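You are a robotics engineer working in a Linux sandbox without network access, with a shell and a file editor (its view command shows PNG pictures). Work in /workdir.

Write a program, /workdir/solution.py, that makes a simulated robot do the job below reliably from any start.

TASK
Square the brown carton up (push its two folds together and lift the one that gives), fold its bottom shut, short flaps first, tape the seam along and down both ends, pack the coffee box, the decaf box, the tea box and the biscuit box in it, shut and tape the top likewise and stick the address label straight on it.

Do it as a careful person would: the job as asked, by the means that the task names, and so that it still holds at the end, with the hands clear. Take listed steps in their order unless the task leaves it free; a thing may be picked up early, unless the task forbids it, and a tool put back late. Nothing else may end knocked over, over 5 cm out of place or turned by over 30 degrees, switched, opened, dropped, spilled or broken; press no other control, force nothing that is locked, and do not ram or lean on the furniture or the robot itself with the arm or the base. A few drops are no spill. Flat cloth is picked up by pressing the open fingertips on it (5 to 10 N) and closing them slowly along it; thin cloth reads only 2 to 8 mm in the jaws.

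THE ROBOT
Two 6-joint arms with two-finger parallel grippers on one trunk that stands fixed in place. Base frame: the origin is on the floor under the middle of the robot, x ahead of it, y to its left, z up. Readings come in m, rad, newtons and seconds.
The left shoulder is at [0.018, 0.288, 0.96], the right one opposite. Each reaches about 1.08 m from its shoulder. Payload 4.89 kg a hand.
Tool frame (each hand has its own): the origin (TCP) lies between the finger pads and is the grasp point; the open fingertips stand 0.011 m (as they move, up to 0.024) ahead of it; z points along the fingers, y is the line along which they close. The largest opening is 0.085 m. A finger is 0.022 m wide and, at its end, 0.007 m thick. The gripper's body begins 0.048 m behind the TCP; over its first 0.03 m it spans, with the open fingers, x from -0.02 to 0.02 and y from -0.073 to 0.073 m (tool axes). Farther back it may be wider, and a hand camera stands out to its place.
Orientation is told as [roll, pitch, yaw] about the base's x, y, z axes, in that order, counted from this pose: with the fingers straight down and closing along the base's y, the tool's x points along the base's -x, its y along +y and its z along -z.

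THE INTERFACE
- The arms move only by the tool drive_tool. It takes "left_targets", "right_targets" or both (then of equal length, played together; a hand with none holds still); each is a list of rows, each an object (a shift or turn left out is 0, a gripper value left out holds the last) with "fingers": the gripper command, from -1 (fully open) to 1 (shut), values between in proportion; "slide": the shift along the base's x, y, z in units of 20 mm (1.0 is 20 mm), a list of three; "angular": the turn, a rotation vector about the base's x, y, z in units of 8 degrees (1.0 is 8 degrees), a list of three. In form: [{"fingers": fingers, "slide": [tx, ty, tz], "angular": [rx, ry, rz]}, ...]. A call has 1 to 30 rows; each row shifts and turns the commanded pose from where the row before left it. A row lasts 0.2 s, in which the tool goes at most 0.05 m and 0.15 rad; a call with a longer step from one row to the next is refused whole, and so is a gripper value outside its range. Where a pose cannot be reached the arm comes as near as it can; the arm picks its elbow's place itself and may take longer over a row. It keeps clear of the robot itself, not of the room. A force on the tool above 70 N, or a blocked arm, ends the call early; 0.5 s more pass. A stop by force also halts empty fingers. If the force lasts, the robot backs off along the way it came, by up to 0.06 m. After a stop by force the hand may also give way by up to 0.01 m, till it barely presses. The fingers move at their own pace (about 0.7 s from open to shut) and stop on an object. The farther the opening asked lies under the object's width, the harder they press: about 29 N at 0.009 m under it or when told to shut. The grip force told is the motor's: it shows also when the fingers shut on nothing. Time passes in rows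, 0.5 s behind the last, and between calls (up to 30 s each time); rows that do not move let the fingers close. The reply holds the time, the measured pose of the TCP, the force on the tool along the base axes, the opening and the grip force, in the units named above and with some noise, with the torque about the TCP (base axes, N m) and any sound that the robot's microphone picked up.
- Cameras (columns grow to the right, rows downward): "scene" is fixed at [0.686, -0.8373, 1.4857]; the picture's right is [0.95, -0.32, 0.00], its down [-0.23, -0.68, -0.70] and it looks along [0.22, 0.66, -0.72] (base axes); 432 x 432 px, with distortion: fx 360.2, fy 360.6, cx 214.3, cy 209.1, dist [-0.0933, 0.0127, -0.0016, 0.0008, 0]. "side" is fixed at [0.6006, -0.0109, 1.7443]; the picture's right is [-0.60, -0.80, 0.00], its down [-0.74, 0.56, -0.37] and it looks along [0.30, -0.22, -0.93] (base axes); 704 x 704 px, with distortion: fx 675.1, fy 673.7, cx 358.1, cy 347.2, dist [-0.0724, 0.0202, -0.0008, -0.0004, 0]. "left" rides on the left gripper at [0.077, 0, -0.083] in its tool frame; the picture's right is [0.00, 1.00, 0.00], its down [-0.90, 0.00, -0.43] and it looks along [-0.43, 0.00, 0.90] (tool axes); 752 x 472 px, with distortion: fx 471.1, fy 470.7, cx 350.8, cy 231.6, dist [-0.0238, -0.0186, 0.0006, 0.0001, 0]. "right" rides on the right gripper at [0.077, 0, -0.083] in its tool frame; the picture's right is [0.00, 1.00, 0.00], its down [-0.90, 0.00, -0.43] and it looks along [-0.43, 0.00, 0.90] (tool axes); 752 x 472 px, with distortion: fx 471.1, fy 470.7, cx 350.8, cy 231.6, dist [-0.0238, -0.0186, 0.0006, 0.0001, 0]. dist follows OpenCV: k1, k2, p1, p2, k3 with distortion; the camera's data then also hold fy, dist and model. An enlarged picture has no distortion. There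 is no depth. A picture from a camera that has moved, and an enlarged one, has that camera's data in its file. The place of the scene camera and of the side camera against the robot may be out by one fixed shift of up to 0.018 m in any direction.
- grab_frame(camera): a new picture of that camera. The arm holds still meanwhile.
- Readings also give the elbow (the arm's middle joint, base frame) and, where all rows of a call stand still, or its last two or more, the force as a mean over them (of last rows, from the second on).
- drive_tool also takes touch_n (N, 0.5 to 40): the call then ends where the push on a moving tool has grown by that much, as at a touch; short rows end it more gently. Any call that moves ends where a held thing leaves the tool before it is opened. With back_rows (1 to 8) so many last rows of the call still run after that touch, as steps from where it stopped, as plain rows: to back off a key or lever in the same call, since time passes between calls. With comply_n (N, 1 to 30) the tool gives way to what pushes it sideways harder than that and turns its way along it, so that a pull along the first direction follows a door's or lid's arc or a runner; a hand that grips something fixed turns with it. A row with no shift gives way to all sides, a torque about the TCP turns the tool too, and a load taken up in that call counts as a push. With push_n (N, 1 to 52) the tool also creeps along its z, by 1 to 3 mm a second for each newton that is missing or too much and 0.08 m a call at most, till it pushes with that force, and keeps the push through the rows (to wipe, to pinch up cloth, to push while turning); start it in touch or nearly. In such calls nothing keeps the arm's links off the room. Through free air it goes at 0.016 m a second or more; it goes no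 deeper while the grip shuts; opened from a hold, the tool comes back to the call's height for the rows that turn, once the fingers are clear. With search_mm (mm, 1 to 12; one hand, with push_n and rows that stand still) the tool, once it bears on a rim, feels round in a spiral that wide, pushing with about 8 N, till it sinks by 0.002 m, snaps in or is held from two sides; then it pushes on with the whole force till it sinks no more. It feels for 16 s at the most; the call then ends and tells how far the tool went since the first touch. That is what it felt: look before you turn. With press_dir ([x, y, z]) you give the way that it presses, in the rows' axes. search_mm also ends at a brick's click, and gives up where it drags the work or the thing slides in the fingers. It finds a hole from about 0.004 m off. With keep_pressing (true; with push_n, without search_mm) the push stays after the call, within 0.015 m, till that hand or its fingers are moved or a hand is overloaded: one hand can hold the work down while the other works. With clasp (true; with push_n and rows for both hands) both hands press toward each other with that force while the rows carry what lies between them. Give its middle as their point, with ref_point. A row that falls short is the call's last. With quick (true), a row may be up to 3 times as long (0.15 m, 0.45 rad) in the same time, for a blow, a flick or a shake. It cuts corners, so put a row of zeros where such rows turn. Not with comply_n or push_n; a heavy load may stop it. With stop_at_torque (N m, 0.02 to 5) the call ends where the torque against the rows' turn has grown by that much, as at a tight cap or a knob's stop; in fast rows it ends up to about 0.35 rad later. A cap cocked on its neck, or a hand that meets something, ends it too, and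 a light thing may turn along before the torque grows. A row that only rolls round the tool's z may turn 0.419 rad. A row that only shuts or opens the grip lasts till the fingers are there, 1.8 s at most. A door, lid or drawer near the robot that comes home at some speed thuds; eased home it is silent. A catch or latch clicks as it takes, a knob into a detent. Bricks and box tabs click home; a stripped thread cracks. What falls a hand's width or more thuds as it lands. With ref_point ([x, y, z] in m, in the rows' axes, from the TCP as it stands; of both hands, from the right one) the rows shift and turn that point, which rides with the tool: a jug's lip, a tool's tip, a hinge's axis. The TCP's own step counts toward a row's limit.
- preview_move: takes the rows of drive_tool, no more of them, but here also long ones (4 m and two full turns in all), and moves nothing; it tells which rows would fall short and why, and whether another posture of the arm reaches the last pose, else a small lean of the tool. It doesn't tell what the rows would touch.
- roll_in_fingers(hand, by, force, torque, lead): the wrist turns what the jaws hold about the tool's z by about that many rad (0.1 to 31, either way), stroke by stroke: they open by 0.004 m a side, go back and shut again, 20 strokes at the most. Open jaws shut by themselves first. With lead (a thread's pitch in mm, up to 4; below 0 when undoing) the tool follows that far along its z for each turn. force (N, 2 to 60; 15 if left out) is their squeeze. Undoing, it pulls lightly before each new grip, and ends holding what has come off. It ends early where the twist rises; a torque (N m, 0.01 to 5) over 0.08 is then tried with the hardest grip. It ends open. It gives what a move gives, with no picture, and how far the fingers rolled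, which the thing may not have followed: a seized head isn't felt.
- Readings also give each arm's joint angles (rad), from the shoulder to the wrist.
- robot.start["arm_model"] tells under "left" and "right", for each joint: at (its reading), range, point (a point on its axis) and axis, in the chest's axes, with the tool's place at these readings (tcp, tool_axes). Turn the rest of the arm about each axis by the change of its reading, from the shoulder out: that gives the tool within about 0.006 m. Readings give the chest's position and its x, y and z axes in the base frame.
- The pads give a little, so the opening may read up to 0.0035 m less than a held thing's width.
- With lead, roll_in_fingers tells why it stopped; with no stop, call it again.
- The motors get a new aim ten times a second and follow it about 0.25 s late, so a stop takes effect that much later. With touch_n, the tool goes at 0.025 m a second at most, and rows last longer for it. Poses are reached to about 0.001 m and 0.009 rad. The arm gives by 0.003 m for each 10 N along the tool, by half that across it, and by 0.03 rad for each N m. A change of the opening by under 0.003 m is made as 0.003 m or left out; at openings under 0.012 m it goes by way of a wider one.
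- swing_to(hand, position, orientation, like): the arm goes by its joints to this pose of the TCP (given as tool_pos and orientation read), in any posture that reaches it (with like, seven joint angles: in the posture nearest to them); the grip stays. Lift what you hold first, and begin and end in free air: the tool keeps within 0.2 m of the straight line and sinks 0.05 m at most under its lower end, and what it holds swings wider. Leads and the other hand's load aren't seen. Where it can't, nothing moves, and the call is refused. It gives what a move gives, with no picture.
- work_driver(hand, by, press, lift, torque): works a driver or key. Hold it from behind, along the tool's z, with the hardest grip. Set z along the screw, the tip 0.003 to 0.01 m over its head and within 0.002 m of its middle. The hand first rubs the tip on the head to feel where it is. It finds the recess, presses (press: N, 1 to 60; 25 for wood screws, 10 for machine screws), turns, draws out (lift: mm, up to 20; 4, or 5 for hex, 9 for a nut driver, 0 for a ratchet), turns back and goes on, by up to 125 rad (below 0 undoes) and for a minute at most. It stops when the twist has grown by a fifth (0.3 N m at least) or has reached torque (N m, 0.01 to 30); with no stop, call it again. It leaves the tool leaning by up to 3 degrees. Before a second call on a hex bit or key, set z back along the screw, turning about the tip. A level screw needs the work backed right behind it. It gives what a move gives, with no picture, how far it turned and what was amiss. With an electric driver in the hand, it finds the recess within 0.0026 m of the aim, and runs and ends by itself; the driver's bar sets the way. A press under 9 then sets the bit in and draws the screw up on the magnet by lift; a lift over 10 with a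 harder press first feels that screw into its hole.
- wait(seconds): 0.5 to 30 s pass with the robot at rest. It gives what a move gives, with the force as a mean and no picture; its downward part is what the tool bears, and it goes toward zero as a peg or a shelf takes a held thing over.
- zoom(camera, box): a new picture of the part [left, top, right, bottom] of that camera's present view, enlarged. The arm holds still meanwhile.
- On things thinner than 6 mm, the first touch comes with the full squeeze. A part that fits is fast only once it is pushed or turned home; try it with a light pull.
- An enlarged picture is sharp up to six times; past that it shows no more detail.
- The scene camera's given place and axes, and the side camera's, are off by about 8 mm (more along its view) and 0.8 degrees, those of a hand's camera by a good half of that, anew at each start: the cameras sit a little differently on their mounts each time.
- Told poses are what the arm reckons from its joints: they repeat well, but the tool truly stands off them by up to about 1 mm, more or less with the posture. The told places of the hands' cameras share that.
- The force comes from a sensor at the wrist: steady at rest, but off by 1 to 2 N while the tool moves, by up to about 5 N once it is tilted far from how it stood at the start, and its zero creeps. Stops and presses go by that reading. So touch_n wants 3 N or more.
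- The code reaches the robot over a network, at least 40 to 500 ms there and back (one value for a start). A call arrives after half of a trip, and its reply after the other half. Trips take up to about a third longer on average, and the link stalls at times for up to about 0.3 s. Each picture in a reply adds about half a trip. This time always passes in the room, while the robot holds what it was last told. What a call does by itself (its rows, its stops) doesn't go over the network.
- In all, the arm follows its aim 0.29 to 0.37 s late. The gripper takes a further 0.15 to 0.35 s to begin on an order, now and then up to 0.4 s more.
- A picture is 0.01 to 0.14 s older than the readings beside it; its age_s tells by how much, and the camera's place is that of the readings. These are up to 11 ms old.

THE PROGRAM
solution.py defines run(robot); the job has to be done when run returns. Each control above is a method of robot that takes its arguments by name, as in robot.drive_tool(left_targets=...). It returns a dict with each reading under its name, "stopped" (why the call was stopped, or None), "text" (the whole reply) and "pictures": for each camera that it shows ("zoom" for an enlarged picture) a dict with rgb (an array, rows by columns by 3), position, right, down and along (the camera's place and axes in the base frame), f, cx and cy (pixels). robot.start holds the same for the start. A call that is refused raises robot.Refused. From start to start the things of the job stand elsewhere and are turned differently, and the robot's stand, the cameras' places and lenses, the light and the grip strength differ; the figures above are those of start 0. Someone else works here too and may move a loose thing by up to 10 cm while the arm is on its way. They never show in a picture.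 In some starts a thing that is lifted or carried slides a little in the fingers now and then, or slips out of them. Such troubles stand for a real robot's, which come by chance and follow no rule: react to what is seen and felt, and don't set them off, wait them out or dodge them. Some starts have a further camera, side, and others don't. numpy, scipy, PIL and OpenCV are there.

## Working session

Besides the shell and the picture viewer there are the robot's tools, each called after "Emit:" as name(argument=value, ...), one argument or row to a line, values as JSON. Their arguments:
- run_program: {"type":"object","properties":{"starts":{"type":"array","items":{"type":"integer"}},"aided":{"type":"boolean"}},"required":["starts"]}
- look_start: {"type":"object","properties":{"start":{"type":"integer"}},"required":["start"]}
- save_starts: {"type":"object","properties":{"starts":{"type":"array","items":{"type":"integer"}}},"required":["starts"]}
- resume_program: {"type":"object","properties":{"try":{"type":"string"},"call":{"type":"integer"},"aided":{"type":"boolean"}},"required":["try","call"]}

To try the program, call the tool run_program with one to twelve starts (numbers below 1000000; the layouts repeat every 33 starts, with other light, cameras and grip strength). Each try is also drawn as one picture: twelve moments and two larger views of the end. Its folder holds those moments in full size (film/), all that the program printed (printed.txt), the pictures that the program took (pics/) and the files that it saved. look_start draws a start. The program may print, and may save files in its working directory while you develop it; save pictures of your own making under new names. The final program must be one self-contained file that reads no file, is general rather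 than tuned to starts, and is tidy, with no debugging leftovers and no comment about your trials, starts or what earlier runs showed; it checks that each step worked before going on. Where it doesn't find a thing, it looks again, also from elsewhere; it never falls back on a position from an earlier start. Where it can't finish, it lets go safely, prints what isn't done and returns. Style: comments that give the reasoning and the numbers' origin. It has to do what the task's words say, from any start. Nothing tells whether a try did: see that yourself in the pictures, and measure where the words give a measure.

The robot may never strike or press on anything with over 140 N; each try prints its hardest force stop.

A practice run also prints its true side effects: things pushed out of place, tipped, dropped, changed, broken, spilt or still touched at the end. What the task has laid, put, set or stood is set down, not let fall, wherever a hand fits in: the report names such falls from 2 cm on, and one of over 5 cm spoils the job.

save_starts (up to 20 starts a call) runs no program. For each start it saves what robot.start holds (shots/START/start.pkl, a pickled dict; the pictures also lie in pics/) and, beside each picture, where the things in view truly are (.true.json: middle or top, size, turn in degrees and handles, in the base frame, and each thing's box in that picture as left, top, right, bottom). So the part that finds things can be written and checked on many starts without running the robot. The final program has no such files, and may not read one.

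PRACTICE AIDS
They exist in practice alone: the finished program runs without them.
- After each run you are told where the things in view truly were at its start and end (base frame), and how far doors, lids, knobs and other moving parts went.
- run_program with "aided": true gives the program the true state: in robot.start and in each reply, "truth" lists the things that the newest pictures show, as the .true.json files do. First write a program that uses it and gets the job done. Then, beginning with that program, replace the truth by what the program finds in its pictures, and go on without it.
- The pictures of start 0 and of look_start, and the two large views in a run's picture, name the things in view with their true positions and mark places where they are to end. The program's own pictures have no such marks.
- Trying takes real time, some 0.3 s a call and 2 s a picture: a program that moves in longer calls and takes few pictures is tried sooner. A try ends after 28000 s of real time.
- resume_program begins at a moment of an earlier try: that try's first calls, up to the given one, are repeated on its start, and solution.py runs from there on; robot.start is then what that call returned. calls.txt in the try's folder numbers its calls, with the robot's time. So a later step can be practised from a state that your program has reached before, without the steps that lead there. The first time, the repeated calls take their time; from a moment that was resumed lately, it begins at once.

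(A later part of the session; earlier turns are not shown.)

```bash
cd /workdir && sed -n 400,760p src/d_job.py
```

```text
            self.move_box(min(amiss, key=lambda name: (not self.box_grasps(name), gaps[name])), zones)
        raise Trouble("the boxes stay in the way")

    def work_zone(self):
        """Room for the flat carton at the work spot and for the fingers at its folds; later, for it to stand."""
        if self.shape.kind == "upright":
            return centred_block(self.carton, 0.17, 0.24, 0.1)
        return Block(self.spot, (-0.14, -0.31, 0), (0.14, 0.19, 0.1))

    def seat(self):
        """The end of the carton where the next box goes, and the height of its underside."""
        return (1, -1)[len(self.packed) % 2], 2 * CARD + (BOXES["coffee"][2] if len(self.packed) >= 2 else 0)

    def lies_well(self, box):
        """Whether a box in the carton lies low enough, and leaves room for those still to come."""
        side, floor = self.seat()
        x, y, z = self.carton.local(box.place.points(box_parts(box.size)[0])).T
        aside = (side * y).min() > -0.003
        if len(self.packed) >= 2:
            return z.max() < HALF_SHUT + SHORT_HINGE and (len(self.packed) == 3 or aside)
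        return not box.tumbled and z.min() < floor + 0.01 and aside and abs(x.mean()) < 0.02

    def put_in(self):
        """Set the carried box on its seat, and see how it has come to lie."""
        name, hand, grasp, _ = self.carried
        arms, (side, floor) = self.arms, self.seat()
        # The camera goes toward the carton's middle; the boxes' ends stay 10 mm apart.
        place = Place(self.carton.at(0, side * 0.05, floor), self.carton.yaw - side * 90 * np.sign(grasp.R[0, 0]))
        pose, rim = place.pose(grasp), HALF_SHUT + HALF_TUBE - floor
        self.travel(hand, self.above(hand, pose, rim + 0.025), room=0.15, step=0.03)
        if arms.follow({hand: [self.above(hand, pose, rim - 0.07), moved(pose, Z * 0.03)]}, step=0.005, touch=8):
            raise Trouble(f"the {name} box does not go in")
        self.set_down(pose, BOXES[name][1] + 0.012, lowest=floor - CARD)  # any lower, it would stand on the bench
        self.boxes[name], pose = Box(place, BOXES[name]), pose._replace(w=arms.aim[hand].w)
        arms.follow({hand: [self.above(hand, pose, rim - 0.07), self.above(hand, pose, rim + 0.01)]}, step=0.02)
        self.boxes[name] = self.find_box(name, [self.snap(hand)], [(self.inside(), floor)]) or self.boxes[name]

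    def pack(self):
        """Two stacks of two on the carton's middle line: only there do the knuckles fit in."""
        self.settle()
        for name in list(BOXES)[len(self.packed):]:
            for _ in range(10):
                if self.in_carton(self.boxes[name]) and (self.lies_well(self.boxes[name]) or not self.box_grasps(name)):
                    break
                self.clear([centred_block(self.carton, 0.15, 0.22, 0.1)])
                grasps = self.box_grasps(name, upright=True)
                if not grasps:
                    self.move_box(name, [self.work_zone()])
                elif self.take_box(name, next(iter(grasps)), upright=True):
                    self.put_in()
            else:
                raise Trouble(f"the {name} box could not be packed")
            del self.boxes[name]
            self.packed.append(name)

    # ------------------------------------------------------------ squaring

    def choose_spot(self):
        """As far to the right, away from the boxes, as the left arm and the gun allow."""
        edge = self.bench.place
        for y in np.arange(-0.2, 0.1, 0.01):
            spot = Place(edge.at(WORK_INSET, y), WORK_YAW)
            farthest = spot.pose(Pose(vec(0, -0.04, 0.13), rot(Z, -90) @ DOWN))  # the left hand, packing
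            fold = Block(spot, (-0.14, -0.31, 0), (0.14, 0, 0.1)).foot()
            if in_reach(LEFT, farthest, 0.016) and min(block.gap(fold) for block in gun_blocks(self.gun)) > 0.01:
                return spot
        raise Trouble("no room to work in")

    def bring_flat(self):
        """Slide the flat carton to the work spot, under a fingertip of each hand."""
        arms, goal = self.arms, self.spot.shifted(y=-HALF_WIDE)
        fixed = [*gun_blocks(self.gun), centred_block(self.label, 0.11, 0.11, LABEL_HEIGHT)]
        for _ in range(6):
            ways = [[self.carton.toward(goal, share, share ** late) for share in np.linspace(0, 1, 13)]
                    for late in (1, 2, 4, 0.5)]
            way = max(ways, key=lambda places: min(0.01, *(block.gap(flat_block(place).foot())
                                                           for place in places[1:] for block in fixed)))
            self.clear([self.work_zone()] + [centred_block(place, 0.27, 0.39, 0.1) for place in way[2::2]])
            self.see_carton(Shape("flat"))
            if self.carton.near(goal, 0.015, 4):
                return
            if not self.carton.near(way[0], 0.025, 8):
                continue
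            way = [Place(place.origin + (self.carton.origin - way[0].origin) * (1 - share), place.yaw)
                   for place, share in zip(way, np.linspace(0, 1, 13))]
            paths = {}
            for hand in HANDS:
                tips = [place.at(0, SIDE[hand] * 0.16, 0.009) for place in way]
                axes = leaning_to_reach(hand, tips + [tips[0] + Z * 0.05], end_axes(hand, 8), 0.0)
                paths[hand] = [tip_at(tip, axes, 0.0) for tip in tips]
                self.travel(hand, moved(paths[hand][0], Z * 0.05))
            for hand in HANDS:
                lower = arms.feel(hand, paths[hand][0], -Z)
                if lower is None:
                    raise Trouble("the flat carton is not felt")
                paths[hand] = [moved(pose, -Z * (lower + 14 * GIVE)) for pose in paths[hand]]
            arms.follow({hand: paths[hand][:1] for hand in HANDS}, step=0.003)
            arms.follow(paths, step=0.008)
            arms.follow({hand: [moved(paths[hand][-1], Z * 0.06)] for hand in HANDS}, step=0.02)
            self.carton = goal
        raise Trouble("the flat carton does not come to the work spot")

    def open_up(self):
        """Push the folds together and swing the right one, which is hinged to the upper layer, up.

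        The left fingertips' edge bears on the lower layer and the right one's on the upper:
        pushed at other heights, the flat card only closes more tightly.
        """
        arms, place, pair = self.arms, self.carton, 0.05
        is_flat = self.shape.kind == "flat"
        first, gap = (13, 0.008) if is_flat else (self.shape.shear, 0.005)
        fold = gap + HALF_LONG + HALF_WIDE * (1 if is_flat else cos(first))

        def fingers(hand, y, z, tilt):
            return place.pose(edge_at(vec(0, y, z), end_axes(hand, tilt), pair))

        def backstop(y, tilt):  # the fingers' outer corners stay on the bench as they tilt
            return fingers(LEFT, y, 2 * HALF_FINGER * sin(tilt) + sag[LEFT] - 0.0003, tilt)

        def swung(angle, radius):
            return fingers(RIGHT, fold + 0.003 - 2 * HALF_LONG - radius * cos(angle), CARD + radius * sin(angle),
                           np.interp(angle, [80, 110], [12, 0]))

        sag, tilts = {}, {LEFT: 8, RIGHT: 12} if is_flat else {LEFT: 8}
        beside = {hand: fingers(hand, SIDE[hand] * fold, 2 * HALF_FINGER * sin(tilt), tilt) for hand, tilt in tilts.items()}
        for hand in beside:
            self.travel(hand, self.above(hand, beside[hand], 0.07))
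        for hand in beside:
            lower = arms.feel(hand, beside[hand], -Z, within=0.02)
            if lower is None or lower < -0.003:  # it stands on the card: the carton has been moved
                return arms.follow({h: [moved(arms.aim[h], Z * 0.06)] for h in beside})
            sag[hand] = -lower
        arms.go(LEFT, backstop(fold, 8), step=0.003)
        if is_flat:
            right = fold - 2 * HALF_FLAT
            arms.feel(RIGHT, fingers(RIGHT, right, 0.0095 + sag[RIGHT], 12), place.axes[:, 1], 2 * gap + 0.002, 5)
            self.shape = Shape("tube", shear=first)
            # A lift of 12 mm takes the layers past their dead point; about 18 N then opens them.
            arms.go(RIGHT, fingers(RIGHT, right + 0.005, 0.0095 + sag[RIGHT], 12), step=0.003)
            arms.go(RIGHT, fingers(RIGHT, right + 0.006, 0.0215, 12), step=0.004)
            arms.follow({LEFT: [backstop(fold - 0.005, 8)], RIGHT: [fingers(RIGHT, right + 0.011, 0.0215, 12)]}, step=0.001)
            arms.follow({LEFT: [backstop(fold, 8)], RIGHT: [fingers(RIGHT, right + 0.006, 0.0265, 12)]}, step=0.001)
        else:
            self.travel(RIGHT, swung(first, 0.19))
            arms.go(RIGHT, swung(first, 0.1465), step=0.005)
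        # A radius 3 mm short keeps the edge in the fold. At 7 mm short it presses with 15 N, and the
        # bench's friction then holds the 2.5 N of the creases when the left hand has to make way.
        angles = span(first, 96, 4)
        arms.follow({LEFT: [backstop(fold + np.interp(a, [40, 96], [0.002, 0.006]), np.interp(a, [40, 75, 96], [8, 19, 30]))
                            for a in angles], RIGHT: [swung(a, np.interp(a, [65, 88], [0.1465, 0.143])) for a in angles]})
        arms.pressing[RIGHT] = arms.aim[RIGHT]
        away = moved(arms.aim[LEFT], place.axes @ vec(0, 0.01, 0.01))
        arms.follow({LEFT: [away, moved(away, place.axes @ vec(0, 0.02, 0.06)), moved(away, place.axes @ vec(0, 0.14, 0.2))]})
        # The creases spring back by half, so the walls are taken well past square.
        arms.follow({RIGHT: [swung(a, np.interp(a, [100, 115], [0.143, 0.145])) for a in span(96, 124, 4)]
                     + [swung(a, np.interp(a, [64, 100], [0.15, 0.145])) for a in span(120, 64, 6)]})
        arms.shift(RIGHT, place.axes @ vec(0, -0.03, 0.04))
        self.carton, self.shape = place.shifted(y=fold - HALF_LONG - HALF_WIDE * cos(62)), Shape("tube", shear=62)

    def square(self):
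        """Open the carton and stand it on its top flaps."""
        shapes = {Shape("flat"), Shape("tube", shear=62), Shape("inverted", shear=80)}
        for _ in range(6):
            if self.shape.kind != "flat":
                self.see_carton(self.shape, *shapes - {self.shape})
            if self.shape.kind == "inverted":
                return
            if self.shape.kind == "flat":
                self.bring_flat()
                self.open_up()
            elif self.shape.shear < 54:  # the fingers would slide off walls so slanted, and squash it
                self.clear([centred_block(self.carton, 0.28, 0.5, 0.1)])
                self.open_up()
            else:
                self.clasp(self.spot, 90)
                self.shape = Shape("inverted", shear=80)
        raise Trouble("the carton does not open")

    def clasp(self, goal, turn=0):
        """Clasp the carton by its end walls and move it to a goal, turning it away from the robot.

        The hands turn with it, so they begin tilted toward the robot, the more the farther off it stands.
        """
        arms, start, squared = self.arms, self.carton, self.shape._replace(shear=90)
        outline = np.vstack(squared.parts())[:, ::2] - (0, squared.middle)
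        low, clear = self.shape.middle - squared.middle, 0.02  # a sheared carton squares up in the clasp

        def hands(share, gap, lift):
            place, angle = start.toward(goal, share), turn * share
            height = (outline @ vec(sin(angle), -cos(angle))).max() + lift
            return {hand: place.pose(edge_at(vec(0, SIDE[hand] * (HALF_LONG + CARD + gap), height),
                                             end_axes(hand, 33, angle - first), 0.0)) for hand in HANDS}

        def drive(*poses, **how):
            arms.follow({hand: [pose[hand] for pose in poses] for hand in HANDS}, **how)

        for first in range(58 if turn else 30, 84, 4):
            if all(in_reach(hand, hands(share, gap, clear)[hand], 0.006) for hand in HANDS for share in (0, 1) for gap in (0, 0.05)):
                break
        for hand, pose in hands(0, 0.045, low + clear).items():
            self.travel(hand, pose)
        drive(hands(0, 0.02, low), step=0.02)
        drive(hands(0, -0.004, low), hands(0, -0.004, clear), step=0.005)  # about 12 N
        # It is turned clear of the bench: scraping on that, it would twist back between the fingertips.
        drive(*(hands(share, -0.004, clear) for share in np.linspace(0, 1, 24)))
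        drive(hands(1, -0.004, 0), hands(1, 0.004, 0), hands(1, 0.02, 0), hands(1, 0.05, clear), step=0.006)
        self.carton = goal

    def tip_over(self, before, after):
        """Give the carton a quarter turn away from the robot, from one shape to the next."""
        if self.see_carton(before, after):
            self.clasp(self.spot, 90)
            self.shape = after
            if not self.see_carton(after, before):
                raise Trouble("the carton has not turned")

    def settle(self):
        """See where the carton stands, and bring it back if it has strayed from the work spot."""
        for _ in range(3):
            self.see_carton()
            if self.carton.near(self.spot.shifted(turn=2), 0.025, 6):  # folding turns it a little to the left
                return
            self.clasp(self.spot)
        raise Trouble("the carton does not stay at the work spot")

    # ------------------------------------------------------------ folding

    def fold_short_flaps(self, most):
        """Fold both short flaps at once, so that the pushes cancel, and leave the right hand on them."""
        arms, pair = self.arms, 0.04

        def on_flap(hand, angle, radius=0.058, tilt=None, gap=0.0):
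            axes = end_axes(hand, np.interp(angle, [0, 90], [30, 18]) if tilt is None else tilt)
            along, out = vec(0, -SIDE[hand] * sin(angle), cos(angle)), vec(0, SIDE[hand] * cos(angle), sin(angle))
            point = vec(0, SIDE[hand] * HALF_LONG, self.shape.middle + SHORT_HINGE) + along * radius
            return self.carton.pose(tip_at(point + out * (CARD + HALF_FINGER * abs(out @ axes[:, 0]) + gap), axes, pair))

        for hand in HANDS:
            self.travel(hand, on_flap(hand, 0, gap=0.03))
        angles = (*span(-10, most, 5), *span(most, 88, 8))
        arms.follow({hand: [on_flap(hand, a) for a in angles] for hand in HANDS})
        # The left hand keeps its flap down from near the crease, leaning out of the right one's way.
        arms.follow({LEFT: [on_flap(LEFT, 88, 0.03, 48)], RIGHT: [on_flap(RIGHT, 88)]}, step=0.008)
        arms.pressing[LEFT] = arms.aim[LEFT]
        arms.follow({RIGHT: [on_flap(RIGHT, a) for a in span(88, 40, 10)] + [on_flap(RIGHT, 40, 0.1, gap=0.03)]})

        def astride(y, height):  # beyond the seam, where the near flap does not reach
            point = vec(0.042, y, self.shape.middle + SHORT_HINGE + CARD + height)
            return self.carton.pose(tip_at(point, rot(Z, spin) @ DOWN, OPEN))

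        # The camera goes behind, as nearly as the wrist's range allows.
        for spin in (180, 185, 175, 190, 170, 195, 165, 200, 160):
            if all(in_reach(RIGHT, astride(y, 0)) and abs(posture(RIGHT, astride(y, 0)).q[5]) < 2.91 for y in (0, -0.025)):
                break
        self.travel(RIGHT, self.above(RIGHT, astride(-0.025, 0), 0.1))
        arms.follow({RIGHT: [astride(-0.025, 0.05), astride(-0.02, 0.03), astride(-0.008, 0.012), astride(0, -0.003)]},
                    step=0.008)
        arms.pressing[RIGHT] = arms.aim[RIGHT]
        arms.follow({LEFT: [on_flap(LEFT, 88, 0.03, 48, 0.015), on_flap(LEFT, 30, 0.05, 48, 0.04)]}, step=0.02)

    def fold_long_flap(self, hand, side, y, axes):
        """Press on a long flap's edge and lead it down. A plain push would only slide the carton.

        axes gives the hand's axes for each angle of the flap. Gives the way to let the flap up again.
        """
        arms = self.arms

        def on_edge(angle, radius, lift=0.0):
            along, out = vec(-side * sin(angle), 0, cos(angle)), vec(side * cos(angle), 0, sin(angle))
            point = vec(side * HALF_WIDE, y, self.shape.middle + LONG_HINGE + lift) + along * radius + out * CARD
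            return self.carton.pose(tip_at(point, axes(angle), 0.0))

        self.travel(hand, self.above(hand, on_edge(0, FLAP), 0.025))
        lower = arms.feel(hand, on_edge(0, FLAP), -Z)
        if lower is None:
            raise Trouble("a long flap is not where it should be")
        # 3 mm inside the edge gives about 10 N, enough to hold the carton by friction.
        arms.follow({hand: [on_edge(a, np.interp(a, [30, 60, 90], [0.072, 0.068, 0.06]),
                                    -lower * max(0, 1 - a / 90) + 0.004 * max(0, a / 30 - 2)) for a in span(0, 92, 3)]})
        arms.pressing[hand] = arms.aim[hand]
        return [on_edge(a, 0.062, 0.006) for a in span(90, 35, 12)] + [on_edge(25, 0.07, 0.04)]

    def fold(self, most):
        """Short flaps, near flap, far flap. Let go, the long ones spring halfway back."""
        arms = self.arms
        for _ in range(4):
            self.settle()
            near_done, far_done = self.shape.near > 0, self.shape.far > 0
            if near_done and far_done:
                return
            if not (near_done or far_done):
                self.fold_short_flaps(most)
            if not near_done:
                leave = self.fold_long_flap(LEFT, -1, 0.068, lambda angle: rot(X, -20) @ rot(Y, -20 - angle / 5) @ DOWN)
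                if RIGHT in arms.pressing:  # even when it has sprung back, that flap keeps the short ones down
                    arms.go(RIGHT, self.above(RIGHT, arms.aim[RIGHT], 0.11), step=0.02)
                arms.follow({LEFT: leave}, step=0.02)
            if not far_done:
                top = self.carton.at(HALF_WIDE, -0.03, self.shape.middle + HALF_TUBE + 0.01)
                axes = self.carton.axes.T @ leaning_to_reach(RIGHT, [top], self.carton.axes @ DOWN, 0.0)
                arms.follow({RIGHT: self.fold_long_flap(RIGHT, 1, -0.03, lambda angle: axes)}, step=0.02)
        raise Trouble("the flaps do not fold")

    def hold_seam(self):
        """Press both long flaps flat near the left end, with a finger on each."""
        arms = self.arms
        hold = self.carton.pose(tip_at(vec(0, 0.085, self.shape.middle + HALF_SHUT), end_axes(LEFT, 25), 0.064))
        self.travel(LEFT, moved(hold, Z * 0.08))
        zero = arms.force(LEFT)
        arms.go(LEFT, hold, step=0.01)
        arms.bear(LEFT, moved(hold, -Z * 0.007), -Z, 24, zero)
        if abs(arms.pose(LEFT).p[2] - hold.p[2]) > 0.006:
            raise Trouble("the flaps do not lie flat")
        self.shape = self.shape._replace(short=90, near=90, far=90)

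    # ------------------------------------------------------------ taping

    def gun_way(self, place, grasp):
        """Poses that roll the gripped gun up on the edge of its nose, lift it and swing it to the right.

        Lifted level, it would turn in a weak grip under its own weight, which lies 70 mm ahead of
        the fingers. Rolled by 55 degrees it bears mostly on one jaw. So it goes level only for want of room.
        The way ends low and near the bench's edge: what falls from there stays within reach.
        """
        around, shares = self.obstacles("gun"), np.linspace(0, 1, 12)
        handle = rod((-0.055 - grasp.p @ X) * grasp.R[0], (0, 0, 0), 0.017)
        for yaw, lift in itertools.product((0, -15, -30, -45), (0.1, 0.15)):
            turns = [rot(Z, yaw * share) @ rot(X, 55 * share) for share in shares]
            way = [place.pose(Pose(GUN_NOSE + turn @ (grasp.p - GUN_NOSE), turn @ grasp.R, 0.0)) for turn in turns]
            nearer, swing = self.bench.place.at(0.08)[0] - way[-1].p[0], wrap(place.yaw + yaw + 60)
            way += [Pose(way[-1].p + vec(nearer * share ** 2, 0, lift * share),
                         rot(Z, place.yaw + yaw - swing * share) @ rot(X, 55 + 15 * share) @ grasp.R, 0.0) for share in shares[1:]]
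            if all(is_free(RIGHT, pose, around, 0.005, handle) for pose in way[5:]):
                return way
        return [moved(place.pose(grasp._replace(w=0.0)), Z * 0.1 * share) for share in shares]

    def grip_gun(self, pose, balls, way_home):
        """Go down on the handle and shut the jaws. Tells whether they hold it."""
        arms, before = self.arms, moved(pose, -pose.R[:, 2] * 0.06)
        self.travel(RIGHT, before)
        if not arms.go(RIGHT, pose, step=0.005, touch=8) and arms.take(RIGHT, HANDLE_WIDTH, 0.0, balls):
            self.carried, self.gun, self.way_home = Carried("gun", RIGHT), None, way_home
            return True
        arms.grip(RIGHT, pose.w)
        arms.go(RIGHT, before, step=0.015)
        return False

    def take_gun(self):
        """Grip the handle from above, with the hand leant back no more than its reach demands."""
        for _ in range(6):
            upturned, place = self.find_gun(self.gun.at(0.05)), self.gun
            grasp = next((grasp for grasp in (Pose(GUN_GRIP, rot(Y, -pitch) @ DOWN, 0.05) for pitch in (0, 5, 10, 15))
                          if all(is_free(RIGHT, moved(each.pose(grasp), Z * up), self.obstacles("gun", "sheet"))
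                                 for each in (place, self.gun_home) for up in (0, 0.06))), None)
            if upturned or grasp is None:
                self.lift_gun_home(upturned)
            elif self.grip_gun(place.pose(grasp), gun_balls(grasp), self.gun_way(self.gun_home, grasp)[::-1]):
                return self.arms.follow({RIGHT: self.gun_way(place, grasp)})
        raise Trouble("the tape gun could not be picked up")

    def end_grasps(self):
```

```bash
cd /workdir && sed -n 760,1100p src/d_job.py
```

```text
    def end_grasps(self):
        """Poses in the gun's axes that take its handle's end where it lies now, the most upright first."""
        around = self.obstacles("gun", "sheet") + gun_blocks(self.gun)[1:]  # where it lies flat, the sheet does not stand
        grasps = [Pose(GUN_END, rot(X, tilt) @ rot(Y, pitch) @ rot(Z, spin) @ DOWN, 0.06)
                  for tilt in (0, 12, -12, 24, -24) for pitch in (0, -15, 15, -30, 30, -45, 45) for spin in (0, 180)]
        return [grasp for grasp in grasps if is_free(RIGHT, self.gun.pose(grasp), around)]

    def slide_gun_home(self):
        """Draw the gun home along the bench, where it cannot fall again. Tells whether there was a free way."""
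        around = self.obstacles("gun", "sheet")
        ways = [[self.gun.toward(self.gun_home, share, share ** late) for share in np.linspace(0, 1, 13)] for late in (1, 3, 0.4)]
        ways = [way for way in ways if all(block.gap(part.foot()) > 0 for place in way[2:-1]
                                           for part in gun_blocks(place) for block in around[1:])]
        for grasp, way in itertools.product(self.end_grasps(), ways):
            poses = [place.pose(grasp._replace(w=0.0)) for place in way]
            if all(is_free(RIGHT, pose, around) for pose in poses):
                if self.grip_gun(self.gun.pose(grasp), rod((0, 0, 0), (0, 0, 0), 0.015), poses):
                    self.put_gun_back()
                return True
        return False

    def lift_gun_home(self, upturned):
        """Lay a gun that lies upside down, or hemmed in, on its plate at home.

        Taken by the end of its handle, it swings down between the pads as it is lifted. It is
        then set on its nose, leaning to the side that is to lie below, and lowered about that.
        """
        around, length = self.obstacles("gun", "sheet"), GUN_NOSE[0] + ROLLER_RADIUS - GUN_END[0]
        steps = [(0, length + 0.03, 0), (0.7 * length, length + 0.02, 65)] + [
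            (length * (1 - cos(angle)), length * sin(angle), min(65, 30 + angle)) for angle in span(72, 0, 6)]
        for grasp, turn in itertools.product(self.end_grasps(), (0, 15, -15)):
            axes = rot(Z, 0 if (grasp.R[1, 1] < 0) == upturned else 180) @ DOWN
            way = [self.gun_home.shifted(turn=turn).pose(Pose(GUN_END + vec(x, 0, z), rot(Y, -ahead) @ axes, 0.0)) for x, z, ahead in steps]
            if all(is_free(RIGHT, pose, around) for pose in way):
                break
        else:
            raise Trouble("the tape gun is out of reach")
        pose = self.gun.pose(grasp)
        if self.grip_gun(pose, rod((0, 0, 0.06), (0, 0, length - 0.06), 0.07), way):
            back = unit((SHOULDER[RIGHT] - pose.p) * (1, 1, 0))
            lifted = [moved(self.arms.aim[RIGHT], Z * (length + 0.03) + back * drawn) for drawn in span(0, 0.4, 0.02)]
            self.arms.go(RIGHT, next((each for each in lifted if in_reach(RIGHT, each)), lifted[-1]), step=0.015)
            self.put_gun_back()

    def put_gun_back(self):
        self.travel(RIGHT, self.way_home[0], step=0.03)
        self.arms.follow({RIGHT: [moved(pose, Z * 0.01) for pose in self.way_home[1:]]}, step=0.025)
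        # A drooping nose lands first; the bench turns the gun level again in the fingers with under 6 N.
        self.set_down(self.way_home[-1], 0.05, force=9)
        self.gun = self.gun_home
        self.arms.shift(RIGHT, Z * 0.07, step=0.02)

    def restore_gun(self):
        """Find the gun where it has fallen, which is somewhat ahead of the fingers, and bring it home."""
        point = self.arms.lost_at + X * 0.1
        for _ in range(4):
            self.find_gun(point)
            self.carried = None
            if self.gun.near(self.gun_home, 0.04, 20) or not self.slide_gun_home():
                return
            point = self.gun.at(0.05)

    def see_gun(self):
        """How the gun sits in the fingers: while it hangs level, its weight can turn it in them."""
        grip = Place(self.arms.aim[RIGHT].p, self.carton.yaw)
        self.arms.pressing[RIGHT] = self.arms.aim[RIGHT]
        for across in (0, -0.04):
            picture = self.look(LEFT, grip.at(across, 0.28, 0.1), grip.origin, grip.yaw - 90)
            grasp = self.eyes.gun_grasp(picture, self.arms.pose(RIGHT))
            if grasp and np.linalg.norm(rotvec(grasp.R @ DOWN)) < math.radians(20):
                return grasp
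        raise Trouble("the tape gun does not sit well in the fingers")

    def lay_tape(self):
        """One strip up the right end, along the seam and down the left end.

        The tape sticks from about 4 N on, while 0.9 N m about the grip prises the jaws open. So the
        gun points at each face as squarely as the wrist allows, though always with its roller
        trailing: a leading roller catches on the carton's edge.
        """
        arms, top, end = self.arms, self.shape.middle + HALF_SHUT, HALF_LONG + CARD
        felt = np.zeros(3)  # how far the faces lie from where they seemed, in the carton's axes
        soft = 0.0009       # what the wrist gives, at the roller, for each newton across the gun

        def roller(y, z, facing, trail, force=0.0, off=0.0):
            """The pose that presses the roller on a point whose surface faces that far from up."""
            normal = vec(0, sin(facing), cos(facing))
            nose, side = vec(0, -sin(trail), -cos(trail)), vec(0, -cos(trail), sin(trail))
            gun = np.c_[nose, side, np.cross(nose, side)]
            lever = gun @ (GUN_ROLLER - grasp.p)
            across = normal - unit(lever) * (normal @ unit(lever))
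            centre = vec(0, y, top + z) + felt + normal * (ROLLER_RADIUS + off)
            return self.carton.pose(Pose(centre - lever - force * (GIVE * normal + soft * across), gun @ grasp.R, 0.0))

        def drive(*poses, step=0.008, settle=False):
            """Gives the force at the end."""
            arms.follow({RIGHT: list(poses)}, step=step, turn=5, settle=settle)
            return arms.force(RIGHT)

        def press(y, z, facing, trail, force, give):
            inward = -vec(0, sin(facing), cos(facing))
            felt[:] += inward * arms.bear(RIGHT, roller(y, z, facing, trail, force), self.carton.axes @ inward, force, zero, give)

        grasp = Pose(GUN_GRIP, DOWN)
        self.travel(RIGHT, roller(-end, -0.05, -90, 13, off=0.05), step=0.03, turn=5)
        grasp = self.see_gun()
        self.hold_seam()
        arms.heard.clear()
        zero = drive(roller(-end, -0.05, -90, 13, off=0.015), step=0.015, settle=True)
        press(-end, -0.05, -90, 13, 5.8, GIVE + soft)
        # The corner is a step: the short flap's crease lies 7.5 mm under the long flaps' top.
        drive(roller(-end, -0.014, -90, 13, 5.8), roller(-end, -0.0075, -85, 14, 4), roller(-end, -0.0075, -70, 16, 3),
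              *(roller(-HALF_LONG, 0, *turn) for turn in ((-60, 18, 2), (-40, 22, 2), (-20, 26, 3), (0, 28, 5))), step=0.02)
        press(-0.104, 0, 0, 28, 8, 0.0005)
        drive(roller(-0.06, 0, 0, 28, 8))
        if "rip" not in arms.heard:
            raise Trouble("no tape comes off the roll")

        steep = next((trail for trail in (70, 68) if in_reach(RIGHT, roller(end, -0.055, 90, trail, 6), 0)), 66)

        def corner():  # the roller goes wide round the second one, so that it is sure to be off the top
            return [roller(HALF_LONG, 0, 0, 34, 6), roller(HALF_LONG, 0, 25, 46, 3), roller(HALF_LONG, 0, 55, 58, off=0.003),
                    roller(end, -0.004, 80, 66, off=0.006), roller(end, -0.014, 90, steep, off=0.006)]

        # The tape now holds the flaps. The left hand leaves the seam for the far left corner,
        # where it leans so that its arm leaves the most room for the right one.
        passing = np.vstack([balls for pose in corner()
                             for balls in (arm_balls(RIGHT, pose) + (0, 0, 0, ARM_MARGIN), placed(gun_balls(grasp), pose.p, pose.R))])
        holds = [self.carton.pose(tip_at(vec(0.066, y, top + 0.007), lean(toward, 60, -158), 0.0))
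                 for y in (0.07, 0.088) for toward in np.arange(45, 66, 2.5)]
        hold = max(holds, key=lambda pose: (in_reach(LEFT, moved(pose, Z * 0.04), 0.006),
                                            min(0.03, ball_gap(arm_balls(LEFT, pose), passing))))
        arms.pressing[RIGHT] = arms.aim[RIGHT]
        arms.shift(LEFT, Z * 0.04, step=0.012)
        self.travel(LEFT, moved(hold, Z * 0.04))
        arms.bear(LEFT, moved(hold, -Z * 0.009), -Z, 22, arms.force(LEFT))

        for y in (-0.06, 0.02, 0.1):
            drive(roller(y, 0, 0, 28, 8))
            press(y, 0, 0, 28, 8, 0.0005)
        zero = drive(*corner(), settle=True)
        press(end, -0.014, 90, steep, 6, 0.0007)
        drive(roller(end, -0.055, 90, steep, 6), step=0.005)
        # As the gun is drawn away, the tape parts at the last point pressed.
        drive(roller(end, -0.055, 90, 66, off=0.015), roller(end, -0.05, 90, 30, off=0.045),
              roller(end, 0.06, 90, 22, off=0.06), roller(0, 0.06, 0, 20), step=0.015)
        arms.shift(LEFT, Z * 0.04, step=0.015)

    def taped(self):
        top = self.shape.middle + HALF_SHUT
        pictures = [self.look(hand, self.carton.at(-0.05, SIDE[hand] * 0.3, top + 0.16), self.carton.at(0, SIDE[hand] * 0.08, top + 0.02),
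                              self.carton.yaw - SIDE[hand] * 78) for hand in HANDS]
        found = self.eyes.carton(pictures, self.bench.place.origin, self.carton, [Shape(self.shape.kind, 90, 90, 90, 90)])
        return bool(found) and self.eyes.taped(pictures, found[0], top)

    def seal(self, most):
        """Fold the upper flaps and tape them. A strip that has a gap is covered with a whole one."""
        kind = self.shape.kind
        while not (self.strips[kind] and self.taped()):
            self.fold(most)
            if self.strips[kind] == 3:
                if self.shape.near < 90:
                    raise Trouble("the tape does not hold the flaps")
                return print("The tape holds the flaps, but is not seen to run from end to end.")
            self.take_gun()
            self.lay_tape()
            self.strips[kind] += 1
            self.put_gun_back()

    # ------------------------------------------------------------ the label

    def label_grasp(self):
        """A hand and its pose that pinch the label's overhang from the front, or None."""
        for pitch, hand in itertools.product((25, 32, 39), HANDS):
            axes = pinch_axes(hand, pitch)
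            pose = self.label.pose(tip_at(vec(PINCHED - LABEL_LONG / 2, 0, LABEL_HEIGHT), axes, 0.0))._replace(w=0.03)
            before = moved(pose, -self.label.axes[:, 0] * 0.04)
            if in_reach(hand, pose) and in_reach(hand, moved(pose, Z * 0.1)) and all(
                    block.gap(arm_balls(hand, each)) > 0.01 for each in (pose, before) for block in self.obstacles("feeder")):
                return hand, pose
        return None

    def slide_aside(self):
        """Move the shut carton along the bench's edge until it no longer stands before the label."""
        start = self.carton
        for shift in sorted(np.arange(-0.24, 0.3, 0.02), key=abs):
            self.carton = goal = Place(start.origin + Y * shift, start.yaw)
            fingers = centred_block(goal, 0.16, 0.4, 0.1).foot()
            if (self.label_grasp() and min(block.gap(fingers) for block in gun_blocks(self.gun)) > 0
                    and all(in_reach(hand, goal.pose(edge_at(vec(0, SIDE[hand] * y, 0.08), end_axes(hand, 33, -38), 0.0)))
                            for hand in HANDS for y in (HALF_LONG, HALF_LONG + 0.055))):
                self.carton = start
                return self.clasp(goal)
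        raise Trouble("the label cannot be reached")

    def take_label(self):
        arms = self.arms
        for _ in range(5):
            self.label = self.find_label()
            if self.label_grasp() is None:
                self.slide_aside()
                self.see_carton()
                continue
            hand, pose = self.label_grasp()
            ahead = self.label.axes[:, 0]
            self.travel(hand, moved(pose, Z * 0.03 - ahead * 0.04), room=0.1)
            # The label bends about the feeder's edge, 13 mm beyond the fingertips: they are to point at it.
            pinch = moved(pose, -Z * 0.013 * pose.R[2, 2] / (pose.R[:, 2] @ ahead))
            arms.follow({hand: [moved(pose, -ahead * 0.04), pose, pinch]}, step=0.008)
            arms.grip(hand, 0.0)
            arms.follow({hand: [moved(pinch._replace(w=0.0), Z * up - ahead * back) for up, back in ((0.03, 0.005), (0.125, 0.02))]},
                        step=0.008)
            return hand
        raise Trouble("the label could not be picked up")

    def see_label(self, hand, guess, parts):
        """The label on or over the carton, seen along its middle line, where its bend does not mislead."""
        top = 2 * HALF_SHUT
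        return self.eyes.label(self.look(hand, guess.at(0, SIDE[hand] * 0.13, top + 0.26), guess.at(0, -SIDE[hand] * 0.03, top),
                                         guess.yaw - SIDE[hand] * 90), guess, parts)

    def stick_label(self):
        """Lower the label on the near flap, drooping end first, and press it on from the middle outward."""
        arms, top, half = self.arms, 2 * HALF_SHUT, LABEL_WIDE / 2
        self.see_carton()
        hand = self.take_label()
        other, side = OTHER[hand], SIDE[hand]
        seat = self.carton.shifted(-HALF_WIDE / 2)

        def holding(place, y, z, pitch, opening=0.0):
            return place.pose(tip_at(vec(0, side * y, top + z), rot(Z, -side * 90) @ pinch_axes(hand, pitch), opening))

        def over(y, z, opening=0.03):
            return seat.pose(tip_at(vec(0, side * y, top + z), rot(X, side * 6) @ rot(Y, -6) @ rot(Z, side * 90) @ DOWN, opening))

        def dab(ys, opening):  # rubbing would drag the carton along
            arms.follow({other: [over(y, z, opening) for y in ys for z in (0.008, deep, deep, 0.008)]}, step=0.008)

        self.travel(hand, holding(seat, 0.045, 0.13, 5), room=0.15, step=0.02)
        arms.go(hand, holding(seat, 0.045, 0.06, 5), step=0.006)
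        arms.pressing[hand] = arms.aim[hand]
        # Only its end touches so far, and slides freely: a label that has turned in the fingers can be set straight.
        seen = self.see_label(other, seat, [np.array([(x, side * y, top + z) for x in (-half, half) for y, z in ((-0.079, 0), (0.05, 0.062))])])
        if seen is None:
            raise Trouble("the label is not in the fingers")
        straight = Place(seat.points(seen.local(seat.origin) * X), 2 * seat.yaw - seen.yaw)
        arms.follow({hand: [holding(straight, *way) for way in ((0.045, 0.06, 5), (0.055, 0.03, 20), (0.059, 0.014, 32))]},
                    step=0.005, turn=4)
        arms.pressing[hand] = arms.aim[hand]
        self.travel(other, over(0, 0.04))
        deep = -0.002 - arms.bear(other, over(0, -0.002), -Z, 10, arms.force(other))
        dab((0, -0.023, -0.046, -0.069), 0.03)
        arms.follow({other: [over(0.012, 0.008), over(0.012, deep)]}, step=0.008)
        arms.pressing[other] = arms.aim[other]
        # Pinned down, the label peels off the lower finger as that is drawn back.
        arms.go(hand, holding(straight, 0.059, 0.014, 32, 0.013))
        arms.go(hand, holding(straight, 0.1, 0.014, 32, 0.013), step=0.004)
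        arms.go(hand, holding(straight, 0.19, 0.07, 32, 0.013), step=0.015)
        dab((0.012, 0.03, 0.05, 0.069), 0.03)
        dab(span(0.069, -0.069, 0.024), 0.046)
        arms.shift(other, Z * 0.05)
        seen = self.see_label(other, seat, [corners((-half, half), (-LABEL_LONG / 2, LABEL_LONG / 2), [top])])
        if seen is None or not seen.near(seat, 0.02, 5):
            print("The label does not seem to lie straight on the carton.")

    # ------------------------------------------------------------ the whole

    def prepare(self):
        self.survey()
        self.spot = self.choose_spot()

    def steps(self):
        lying = Shape("lying")
        return [("find the things", self.prepare), ("square the carton", self.square),
                ("shut and tape the bottom", lambda: self.seal(132)),
                ("lay it on its side", lambda: self.tip_over(Shape("inverted", 90, 90, 90, 90), lying)),
                ("stand it upright", lambda: self.tip_over(lying, Shape("upright"))), ("pack the boxes", self.pack),
                ("shut and tape the top", lambda: self.seal(97)), ("stick the label on", self.stick_label)]

    def let_go(self):
        """Take the hands off the work, and put down what they still carry."""
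        arms = self.arms
        arms.pressing.clear()
        for hand in HANDS:
            pose = arms.aim[hand]
            if pose.p[2] < self.eyes.height + 0.38:
                back = pose if arms.load[hand] is not None else moved(pose, -pose.R[:, 2] * 0.025)
                arms.follow({hand: [back, self.above(hand, back, 0.15)]}, step=0.015)
        if self.carried and arms.load[self.carried.hand] is not None:
            if self.carried.name == "gun":
                self.put_gun_back()
            else:
                self.park_box([self.work_zone()])
        for hand in HANDS:
            self.rest(hand)

    def recover(self):
        """After a trouble: let go, find what has slipped from the fingers and fetch the gun home."""
        self.let_go()
        if self.carried and self.carried.name == "gun":
            self.restore_gun()
        elif self.carried:
            self.boxes[self.carried.name] = self.search_box(self.carried.name, self.arms.lost_at)
            self.carried = None

    def attempt(self, name, step):
        try:
            step()
            return True
        except (Trouble, self.arms.robot.Refused) as trouble:
            print(f"Could not {name}: {trouble}.")
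            return False

    def carry_out(self, name, step):
        """Try a step until it works. No try begins with something in a hand, or lying no one knows where."""
        for _ in range(7):
            if self.attempt(name, step):
                return True
            if not any(self.attempt("recover", self.recover) for _ in range(3)) and self.carried:
                break
        return False

    def work(self):
        steps = self.steps()
        for index, (name, step) in enumerate(steps):
            if not self.carry_out(name, step):
                return print("Not done: " + "; ".join(name for name, _ in steps[index:]) + ".")
        self.attempt("let go", self.let_go)
        print("All steps are done.")


def run(robot):
    Job(robot).work()
```

```bash
cd /workdir && cat dev/ed.py && cat dev/fake.py && cat dev/hook.py
```

```text
class F:
    def __init__(s,n):
        import glob; s.p=n if '/' in n else glob.glob(f'/workdir/src/{n}_*.py')[0]; s.s=open(s.p).read()
    def rep(s,a,b,n=1):
        assert s.s.count(a)==n,(s.s.count(a),a); s.s=s.s.replace(a,b); s.save()
    def between(s,a,b,new):
        i=s.s.index(a); j=s.s.index(b,i); s.s=s.s[:i]+new+s.s[j:]; s.save()
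    def save(s): open(s.p,'w').write(s.s)
"""Kinematics-only stand-in: runs the whole job on the 33 layouts, checks reach and arm gaps."""
import sys,glob,pickle,traceback,time; sys.path.insert(0,'/workdir/dev')
import common
src=''.join(open(f).read() for f in sorted(glob.glob('/workdir/src/[a-d]_*.py')))
exec(compile(src,'src','exec'))
LAY=pickle.load(open('/workdir/dev/lay2.pkl','rb'))
import os
NOISE=float(os.environ.get('NOISE',0)); TILT=float(os.environ.get('TILT',0))
class FakeEyes:
    def __init__(s,robot): s.job=None; s.height=0.74
    def picture(s,*a): return None
    def bench(s,p): return Block(Place((s.L['edge']+s.rng.uniform(-1.5,0.5)*NOISE,0,0.74),0),(0,s.L['right'],-0.04),(0.8,s.L['left'],0))
    def find(s,name,p,area,parts=None):
        if name=='gun' and area.high[0]<0.5: return Place((*s.L['gun'][:2],0.74),s.L['gun'][2]),0.9-0.5*(parts is UPTURNED_GUN)
        if parts is not None and parts[0][:,2].min()>0.005: return Place((0,0,0.74),0),0.0
        if area.high[0]<0.5: return Place((*area.place.origin[:2],0.74),area.place.yaw or (s.L[name][2] if name in('gun','label') else 0)),0.9
        l=s.L['flat' if name=='carton' else name]; return Place((*(np.array(l[:2])+s.rng.uniform(-1,1,2)*NOISE),0.74),l[2]),0.9
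    def gun(s,p,area): return Place((*s.L['gun'][:2],0.74),s.L['gun'][2]),False
    def carton(s,p,edge,guess,shapes):
        if len(shapes)==5: return guess,shapes[s.job.state]
        return guess,shapes[0]
    def gun_grasp(s,p,pose): return Pose(GUN_GRIP,rot(Y,-TILT)@DOWN,0.0)
    def label(s,p,guess,parts): return guess
    def __getattr__(s,n): return lambda *a,**k: True
class FakeArms(Arms):
    def __init__(s,robot):
        super().__init__(robot); s.worst={}; s.stage=''; s.calls=0; s.rows=0; s.w={}
    def pose(s,h): return s.aim[h] if hasattr(s,'aim') else super().pose(h)
    def force(s,h): return np.zeros(3)
    def opening(s,h):
        if not hasattr(s,'aim'): return OPEN
        w=s.aim[h].w
        return 0.022 if w==0 else w+0.003
    def note(s,k,v):
        if v<dict(slack=0.003,joint=-0.01,arms=0.035).get(k,0.003):
            st=[f for f in traceback.extract_stack() if f.filename=='src' and f.name not in('follow','go','travel','shift','both','drive','above','look','press','dab')][-1]
            k=k+'@'+st.name[:12]
            if v<s.worst.get(k,(9,))[0]: s.worst[k]=(v,st.lineno)
    def _send(s,batch,touch):
        s.heard.add('rip'); s.calls+=1; s.rows+=len(batch)
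        for row in batch:
            s.aim.update(row); B={h:arm_balls(h,s.aim[h],s.load[h]) for h in HANDS}
            for h in row:
                k=posture(h,row[h]); s.note('slack',k.slack); s.note('joint',min((k.q-JOINT_LOW).min(),(JOINT_HIGH-k.q).min()))
                if s.job.bench:
                    n=len(hand_balls(row[h].w))+(0 if s.load[h] is None else len(s.load[h]))
                    s.note('arm-obst',min(b.gap(B[h][:-n]) for b in s.job.obstacles()))
                    o=[centred_block(s.job.label,0.1,0.11,LABEL_HEIGHT)]+(gun_blocks(s.job.gun)[1:] if s.job.gun else [])
                    s.note('hand-fixed',min(b.gap(B[h][-n:]) for b in o))
            if s.job.carried and s.job.carried.name=='gun' and s.aim[RIGHT].p[2]>0.85: s.level=max(getattr(s,'level',0),-s.aim[RIGHT].R[2,2])
            s.note("arms",ball_gap(arm_balls(LEFT,s.aim[LEFT]),arm_balls(RIGHT,s.aim[RIGHT]))); s.note("loads",ball_gap(B[LEFT],B[RIGHT]))
    def feel(s,hand,expected,way,within=0.012,force=4):
        s.go(hand,moved(expected,-way*within),step=0.02); s.go(hand,expected); return 0.0
    def bear(s,hand,pose,way,force,zero,give=GIVE,tries=5):
        s.go(hand,moved(pose,-way*force*GIVE*0.7)); s.pressing[hand]=s.aim[hand]; return 0.0
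class Rb: pass
Eyes=FakeEyes; Arms=FakeArms
def one(i):
    r=Rb(); r.start=common.load(i); t=time.time()
    job=Job(r); job.eyes.L=LAY[i]; job.arms.job=job; moves=[]
    for f in ('move_box','drag_box','slide_aside'):
        def wrapf(f,g=getattr(job,f)): return lambda *a:(moves.append(f[0]+(a[0][0] if a else '')),g(*a))[1]
        setattr(job,f,wrapf(f))
    msg='ok'; job.eyes.job=job; job.eyes.rng=np.random.default_rng(i+int(os.environ.get('SEED',0))); job.state=0
    def after(f,st):
        g=getattr(job,f)
        def h(*a):
            r=g(*a); job.state=st(a); return r
        setattr(job,f,h)
    after('fold_long_flap',lambda a:3); after('lay_tape',lambda a:4); after('tip_over',lambda a:0)
    ru=job.gun_way
    def rolled(*a):
        r=ru(*a); g='g%.0f'%wrap(np.degrees(np.arctan2(-r[11].R[1,0],-r[11].R[0,0]))-a[0].yaw)+'/%.0f'%((r[-1].p-r[11].p)[2]*100) if len(r)>12 else 'gLEVEL'
        if g not in moves: moves.append(g)
        return r
    job.gun_way=rolled
    job.search_box=lambda name,p:Box(Place((*p[:2],0.74),job.boxes[name].place.yaw),BOXES[name])
    try:
        for name,step in job.steps(): step()
    except Trouble as e: msg=f'{name}: {e} '+'>'.join(f.name for f in traceback.extract_tb(e.__traceback__)[1:])
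    OK={'arms@fold_short_f':0.008,'arms@fold_long_fl':-0.012,'arms@fold':0.018,'hand-fixed@take_gun':-0.004,'hand-fixed@grip':-0.004,'arms@stick_label':0.028}
    w={k:v for k,v in job.arms.worst.items() if v[0]<OK.get(k,9)}
    return f"{i} e={LAY[i]['edge']:.2f} y0={job.spot.origin[1] if job.spot else 0:.2f} {','.join(moves)} lv={getattr(job.arms,'level',0):.2f} n={job.arms.calls} {time.time()-t:.0f}s "+' '.join(f"{k}:{v[1]}={v[0]*1000:.0f}" for k,v in w.items())+' | '+msg
if __name__=='__main__':
    from multiprocessing import Pool
    ids=[int(a) for a in sys.argv[1:]] or range(33)
    with Pool(2) as p:
        for o in p.imap(one,ids): print(o,flush=True)


# ================================================================ DEVELOPMENT HOOK
import pickle, base64, traceback, time as _time
np.set_printoptions(precision=3, suppress=True, linewidth=200)
def log(*a):
    with open('log.txt', 'a') as f: f.write(' '.join(map(str, a)) + '\n')
def _mm(v): return '[' + ' '.join(f'{x*1000:.0f}' for x in v) + ']'
def _pl(p): return 'None' if p is None else f'({p.origin[0]:.3f} {p.origin[1]:.3f} {p.yaw:.1f})'
Place.__repr__ = _pl
import sys as _sys, types as _types
_m = _sys.modules['sol'] = _types.ModuleType('sol')
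for _c in [v for v in list(globals().values()) if isinstance(v, type) and v.__module__ == __name__]:
    _c.__module__ = 'sol'; setattr(_m, _c.__name__, _c)
class Spy:
    def __init__(s, r, n0):
        s.r, s.n, s.start, s.Refused, s.job, s.truths = r, n0, r.start, r.Refused, None, {}
        s.truth = {t['name']: t for t in r.start.get('truth', [])}
    def __getattr__(s, name):
        def call(**kw):
            out = getattr(s.r, name)(**kw); s.n += 1
            st = [f for f in traceback.extract_stack()[:-1] if f.name not in ('run', '_send', 'follow', 'go', 'shift', 'call', '<module>', 'snap', 'picture', 'dev_steps', '<listcomp>', 'f', 'work', 'attempt', '<lambda>') and f.filename.endswith('solution.py')]
            where = '>'.join(f.name[:10] for f in st[-2:]) + (f':{st[-1].lineno}' if st else '')
            if out.get('pictures'):
                s.truth = {t['name']: t for t in out.get('truth', [])}
                s.truths[s.n] = dict(truth=s.truth, where=where, job=state(s.job), cam=kw.get('camera'))
                pickle.dump(s.truths, open('truths.pkl', 'wb'))
                log(f'[{s.n}] PIC {kw.get("camera")} {where}')
            elif name == 'drive_tool':
                o = f'[{s.n}] t{out["t"]:.0f} {where}'
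                for h in HANDS:
                    if f'{h}_targets' in kw or h in s.job.arms.pressing:
                        p = np.array(out[f'{h}_tool_pos']); aim = s.job.arms.aim[h].p + 0.02 * sum((np.array(r['slide']) for r in kw.get(f'{h}_targets', [])), np.zeros(3))
                        o += f' {h[0].upper()}{_mm(p)}e{_mm(p - aim)}F[' + ' '.join(f'{x:.0f}' for x in out[f'{h}_wrist_force']) + f']w{out[h + "_gripper_width"]*1000:.1f}'
                        if s.job.arms.load[h] is not None: o += 'T[' + ' '.join(f'{x*100:.0f}' for x in out[f'{h}_ft_torque']) + ']'
                extra = [l[:160 if 'reach' in l else 60].replace('the force on the tool changed by as much as was asked', 'TOUCH') for l in out['text'].split('\n') if not l.startswith(('t:', 'left_', 'right_', 'chest', 'stops so far', 'truth', 'left joints', 'right joints'))]
                extra = ['TOUCH' if 'force on the tool changed' in l else l for l in extra]
                log(o + (' >> ' + '; '.join(extra) if extra else ''))
            return out
        return call
def state(job):
    return pickle.dumps(dict(job={k: v for k, v in vars(job).items() if k not in ('arms', 'eyes') and not callable(v)}, arms={k: v for k, v in vars(job.arms).items() if k not in ('robot', 'reply') and not callable(v)},
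                             eyes={k: v for k, v in vars(job.eyes).items() if k not in ('robot',)}))
def angles(T):
    return ' '.join(''.join(w[0] if w != 'back' else 'k' for w in n.split()[2:]) + f"={t['now']:.0f}" for n, t in sorted(T.items()) if 'now' in t)
def true_place(name, T):
    if name == 'carton':
        c = T.get('brown carton')
        return c and Place((*c['centre'][:2], 0.74), c['yaw'] + 90).shifted(y=-0.075)
    if name == 'gun':
        c = T.get('red tape gun')
        return c and Place((*c['centre'][:2], 0.74), c['yaw']).shifted(-0.0855, -0.017)
    c = T.get('address label' if name == 'label' else name + ' box')
    return c and Place((*c['centre'][:2], 0.74), c['yaw'] + (90 if name == 'label' else 0))
def true_carton(T, guess):
    c = T.get('brown carton')
    if not c: return None
    a = [t['now'] if 'back' not in n else 180 - t['now'] for n, t in T.items() if n.endswith('wall') and 'now' in t]
    a = a[0] if a else 90
    yaw = guess.yaw + wrap(c['yaw'] + 90 - guess.yaw, 180)
    P = Place((*c['centre'][:2], 0.74), yaw); z = c['centre'][2] - 0.74
    if z < 0.01 or z > 0.14: return P.shifted(y=-0.075 * cos(a))
    return P.shifted((1 if z > 0.09 else -1) * (0.075 * sin(a) + 0.0017), -0.075 * cos(a))
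def _err(p, t, period=180): return 'None' if p is None else '?' if t is None else 'err %.0f,%.0f,%.1f' % (*(p.origin - t.origin)[:2] * 1000, wrap(p.yaw - t.yaw, period))
_Eyes = Eyes
class LogEyes(_Eyes):
    def picture(s, *a):
        p = _Eyes.picture(s, *a); p.truth = dict(s.robot.truth); return p
    def _T(s, pics): return {k: v for p in pics for k, v in p.truth.items()}
    def calibrate(s, p):
        n = _Eyes.calibrate(s, p); log('   calibrate', n, {h: (_mm(m[:3]), np.degrees(m[3:]).round(2)) for h, m in s.mounts.items()}); return n
    def bench(s, p):
        b = _Eyes.bench(s, p); log('   bench', b and (b.place, b.low, b.high)); return b
    def find(s, name, pics, area, parts=None):
        p, ag = _Eyes.find(s, name, pics, area, parts); log('   find', name, p, _err(p, true_place(name, s._T(pics))), round(ag, 2), '' if parts is None else _mm(parts[0].max(0) * (2, 2, 1))); return p, ag
    def carton(s, pics, edge, guess, shapes):
        T = s._T(pics); r = _Eyes.carton(s, pics, edge, guess, shapes); t = true_carton(T, guess)
        log('   carton', guess, '->', r and f'{r[0]} {r[1][0]} {np.round(r[1][1:])} {_err(r[0], t)}', np.round(s.last, 2), angles(T)); return r
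    def gun_grasp(s, pic, pose):
        r = _Eyes.gun_grasp(s, pic, pose); log('   gun_grasp', r is not None, s.last); return r
    def taped(s, pics, place, top):
        r = _Eyes.taped(s, pics, place, top); log('   taped', r, np.round(s.last, 2)); return r
    def label(s, pic, guess, parts):
        r = _Eyes.label(s, pic, guess, parts); t = pic.truth.get('address label')
        log('   label', r and (_mm(guess.local(r.origin)), round(r.yaw - guess.yaw, 1)), round(s.last, 2), 'true', t and (_mm(guess.local(t['centre'])), round(wrap(t['yaw'] - guess.yaw, 180), 1))); return r
_print = print
def print(*a):
    _print(*a); tb = _sys.exc_info()[2]
    log('!!!', *a, '>'.join(f'{f.name}:{f.lineno}' for f in traceback.extract_tb(tb)[2:]) if tb else '')
def dev_steps(job, spy, first, last):
    import os
    def wrapped(k, name, step):
        def f():
            if not os.path.exists(f'state_{k}.pkl'):
                log(f'=== step {k} {name} at call {spy.n} cpu {_time.process_time():.0f} real {_time.time() - spy.t0:.0f}'); open(f'state_{k}.pkl', 'wb').write(state(job))
            step()
            if k == last: log(f'=== step {k + 1} END at call {spy.n}'); open(f'state_{k + 1}.pkl', 'wb').write(state(job))
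        return name, f
    spy.t0 = _time.time(); steps = [wrapped(k, *st) for k, st in enumerate(job.steps())][first:last + 1]
    job.__class__.steps = lambda s: steps
    job.work(); log(f'=== finished at call {spy.n} real {_time.time() - spy.t0:.0f}')
def run(robot):
    global Eyes
    Eyes = LogEyes
    spy = Spy(robot, DEV['call']); spy.job = job = Job(spy)
    if DEV['state']:
        st = pickle.loads(base64.b64decode(DEV['state']))
        vars(job).update(st['job']); vars(job.arms).update(st['arms']); vars(job.eyes).update(st['eyes'])
    try:
        if 'experiment' in globals(): experiment(job, spy)
        else: dev_steps(job, spy, DEV['first'], DEV['last'])
    except Exception:
        log(traceback.format_exc()[-900:])
```

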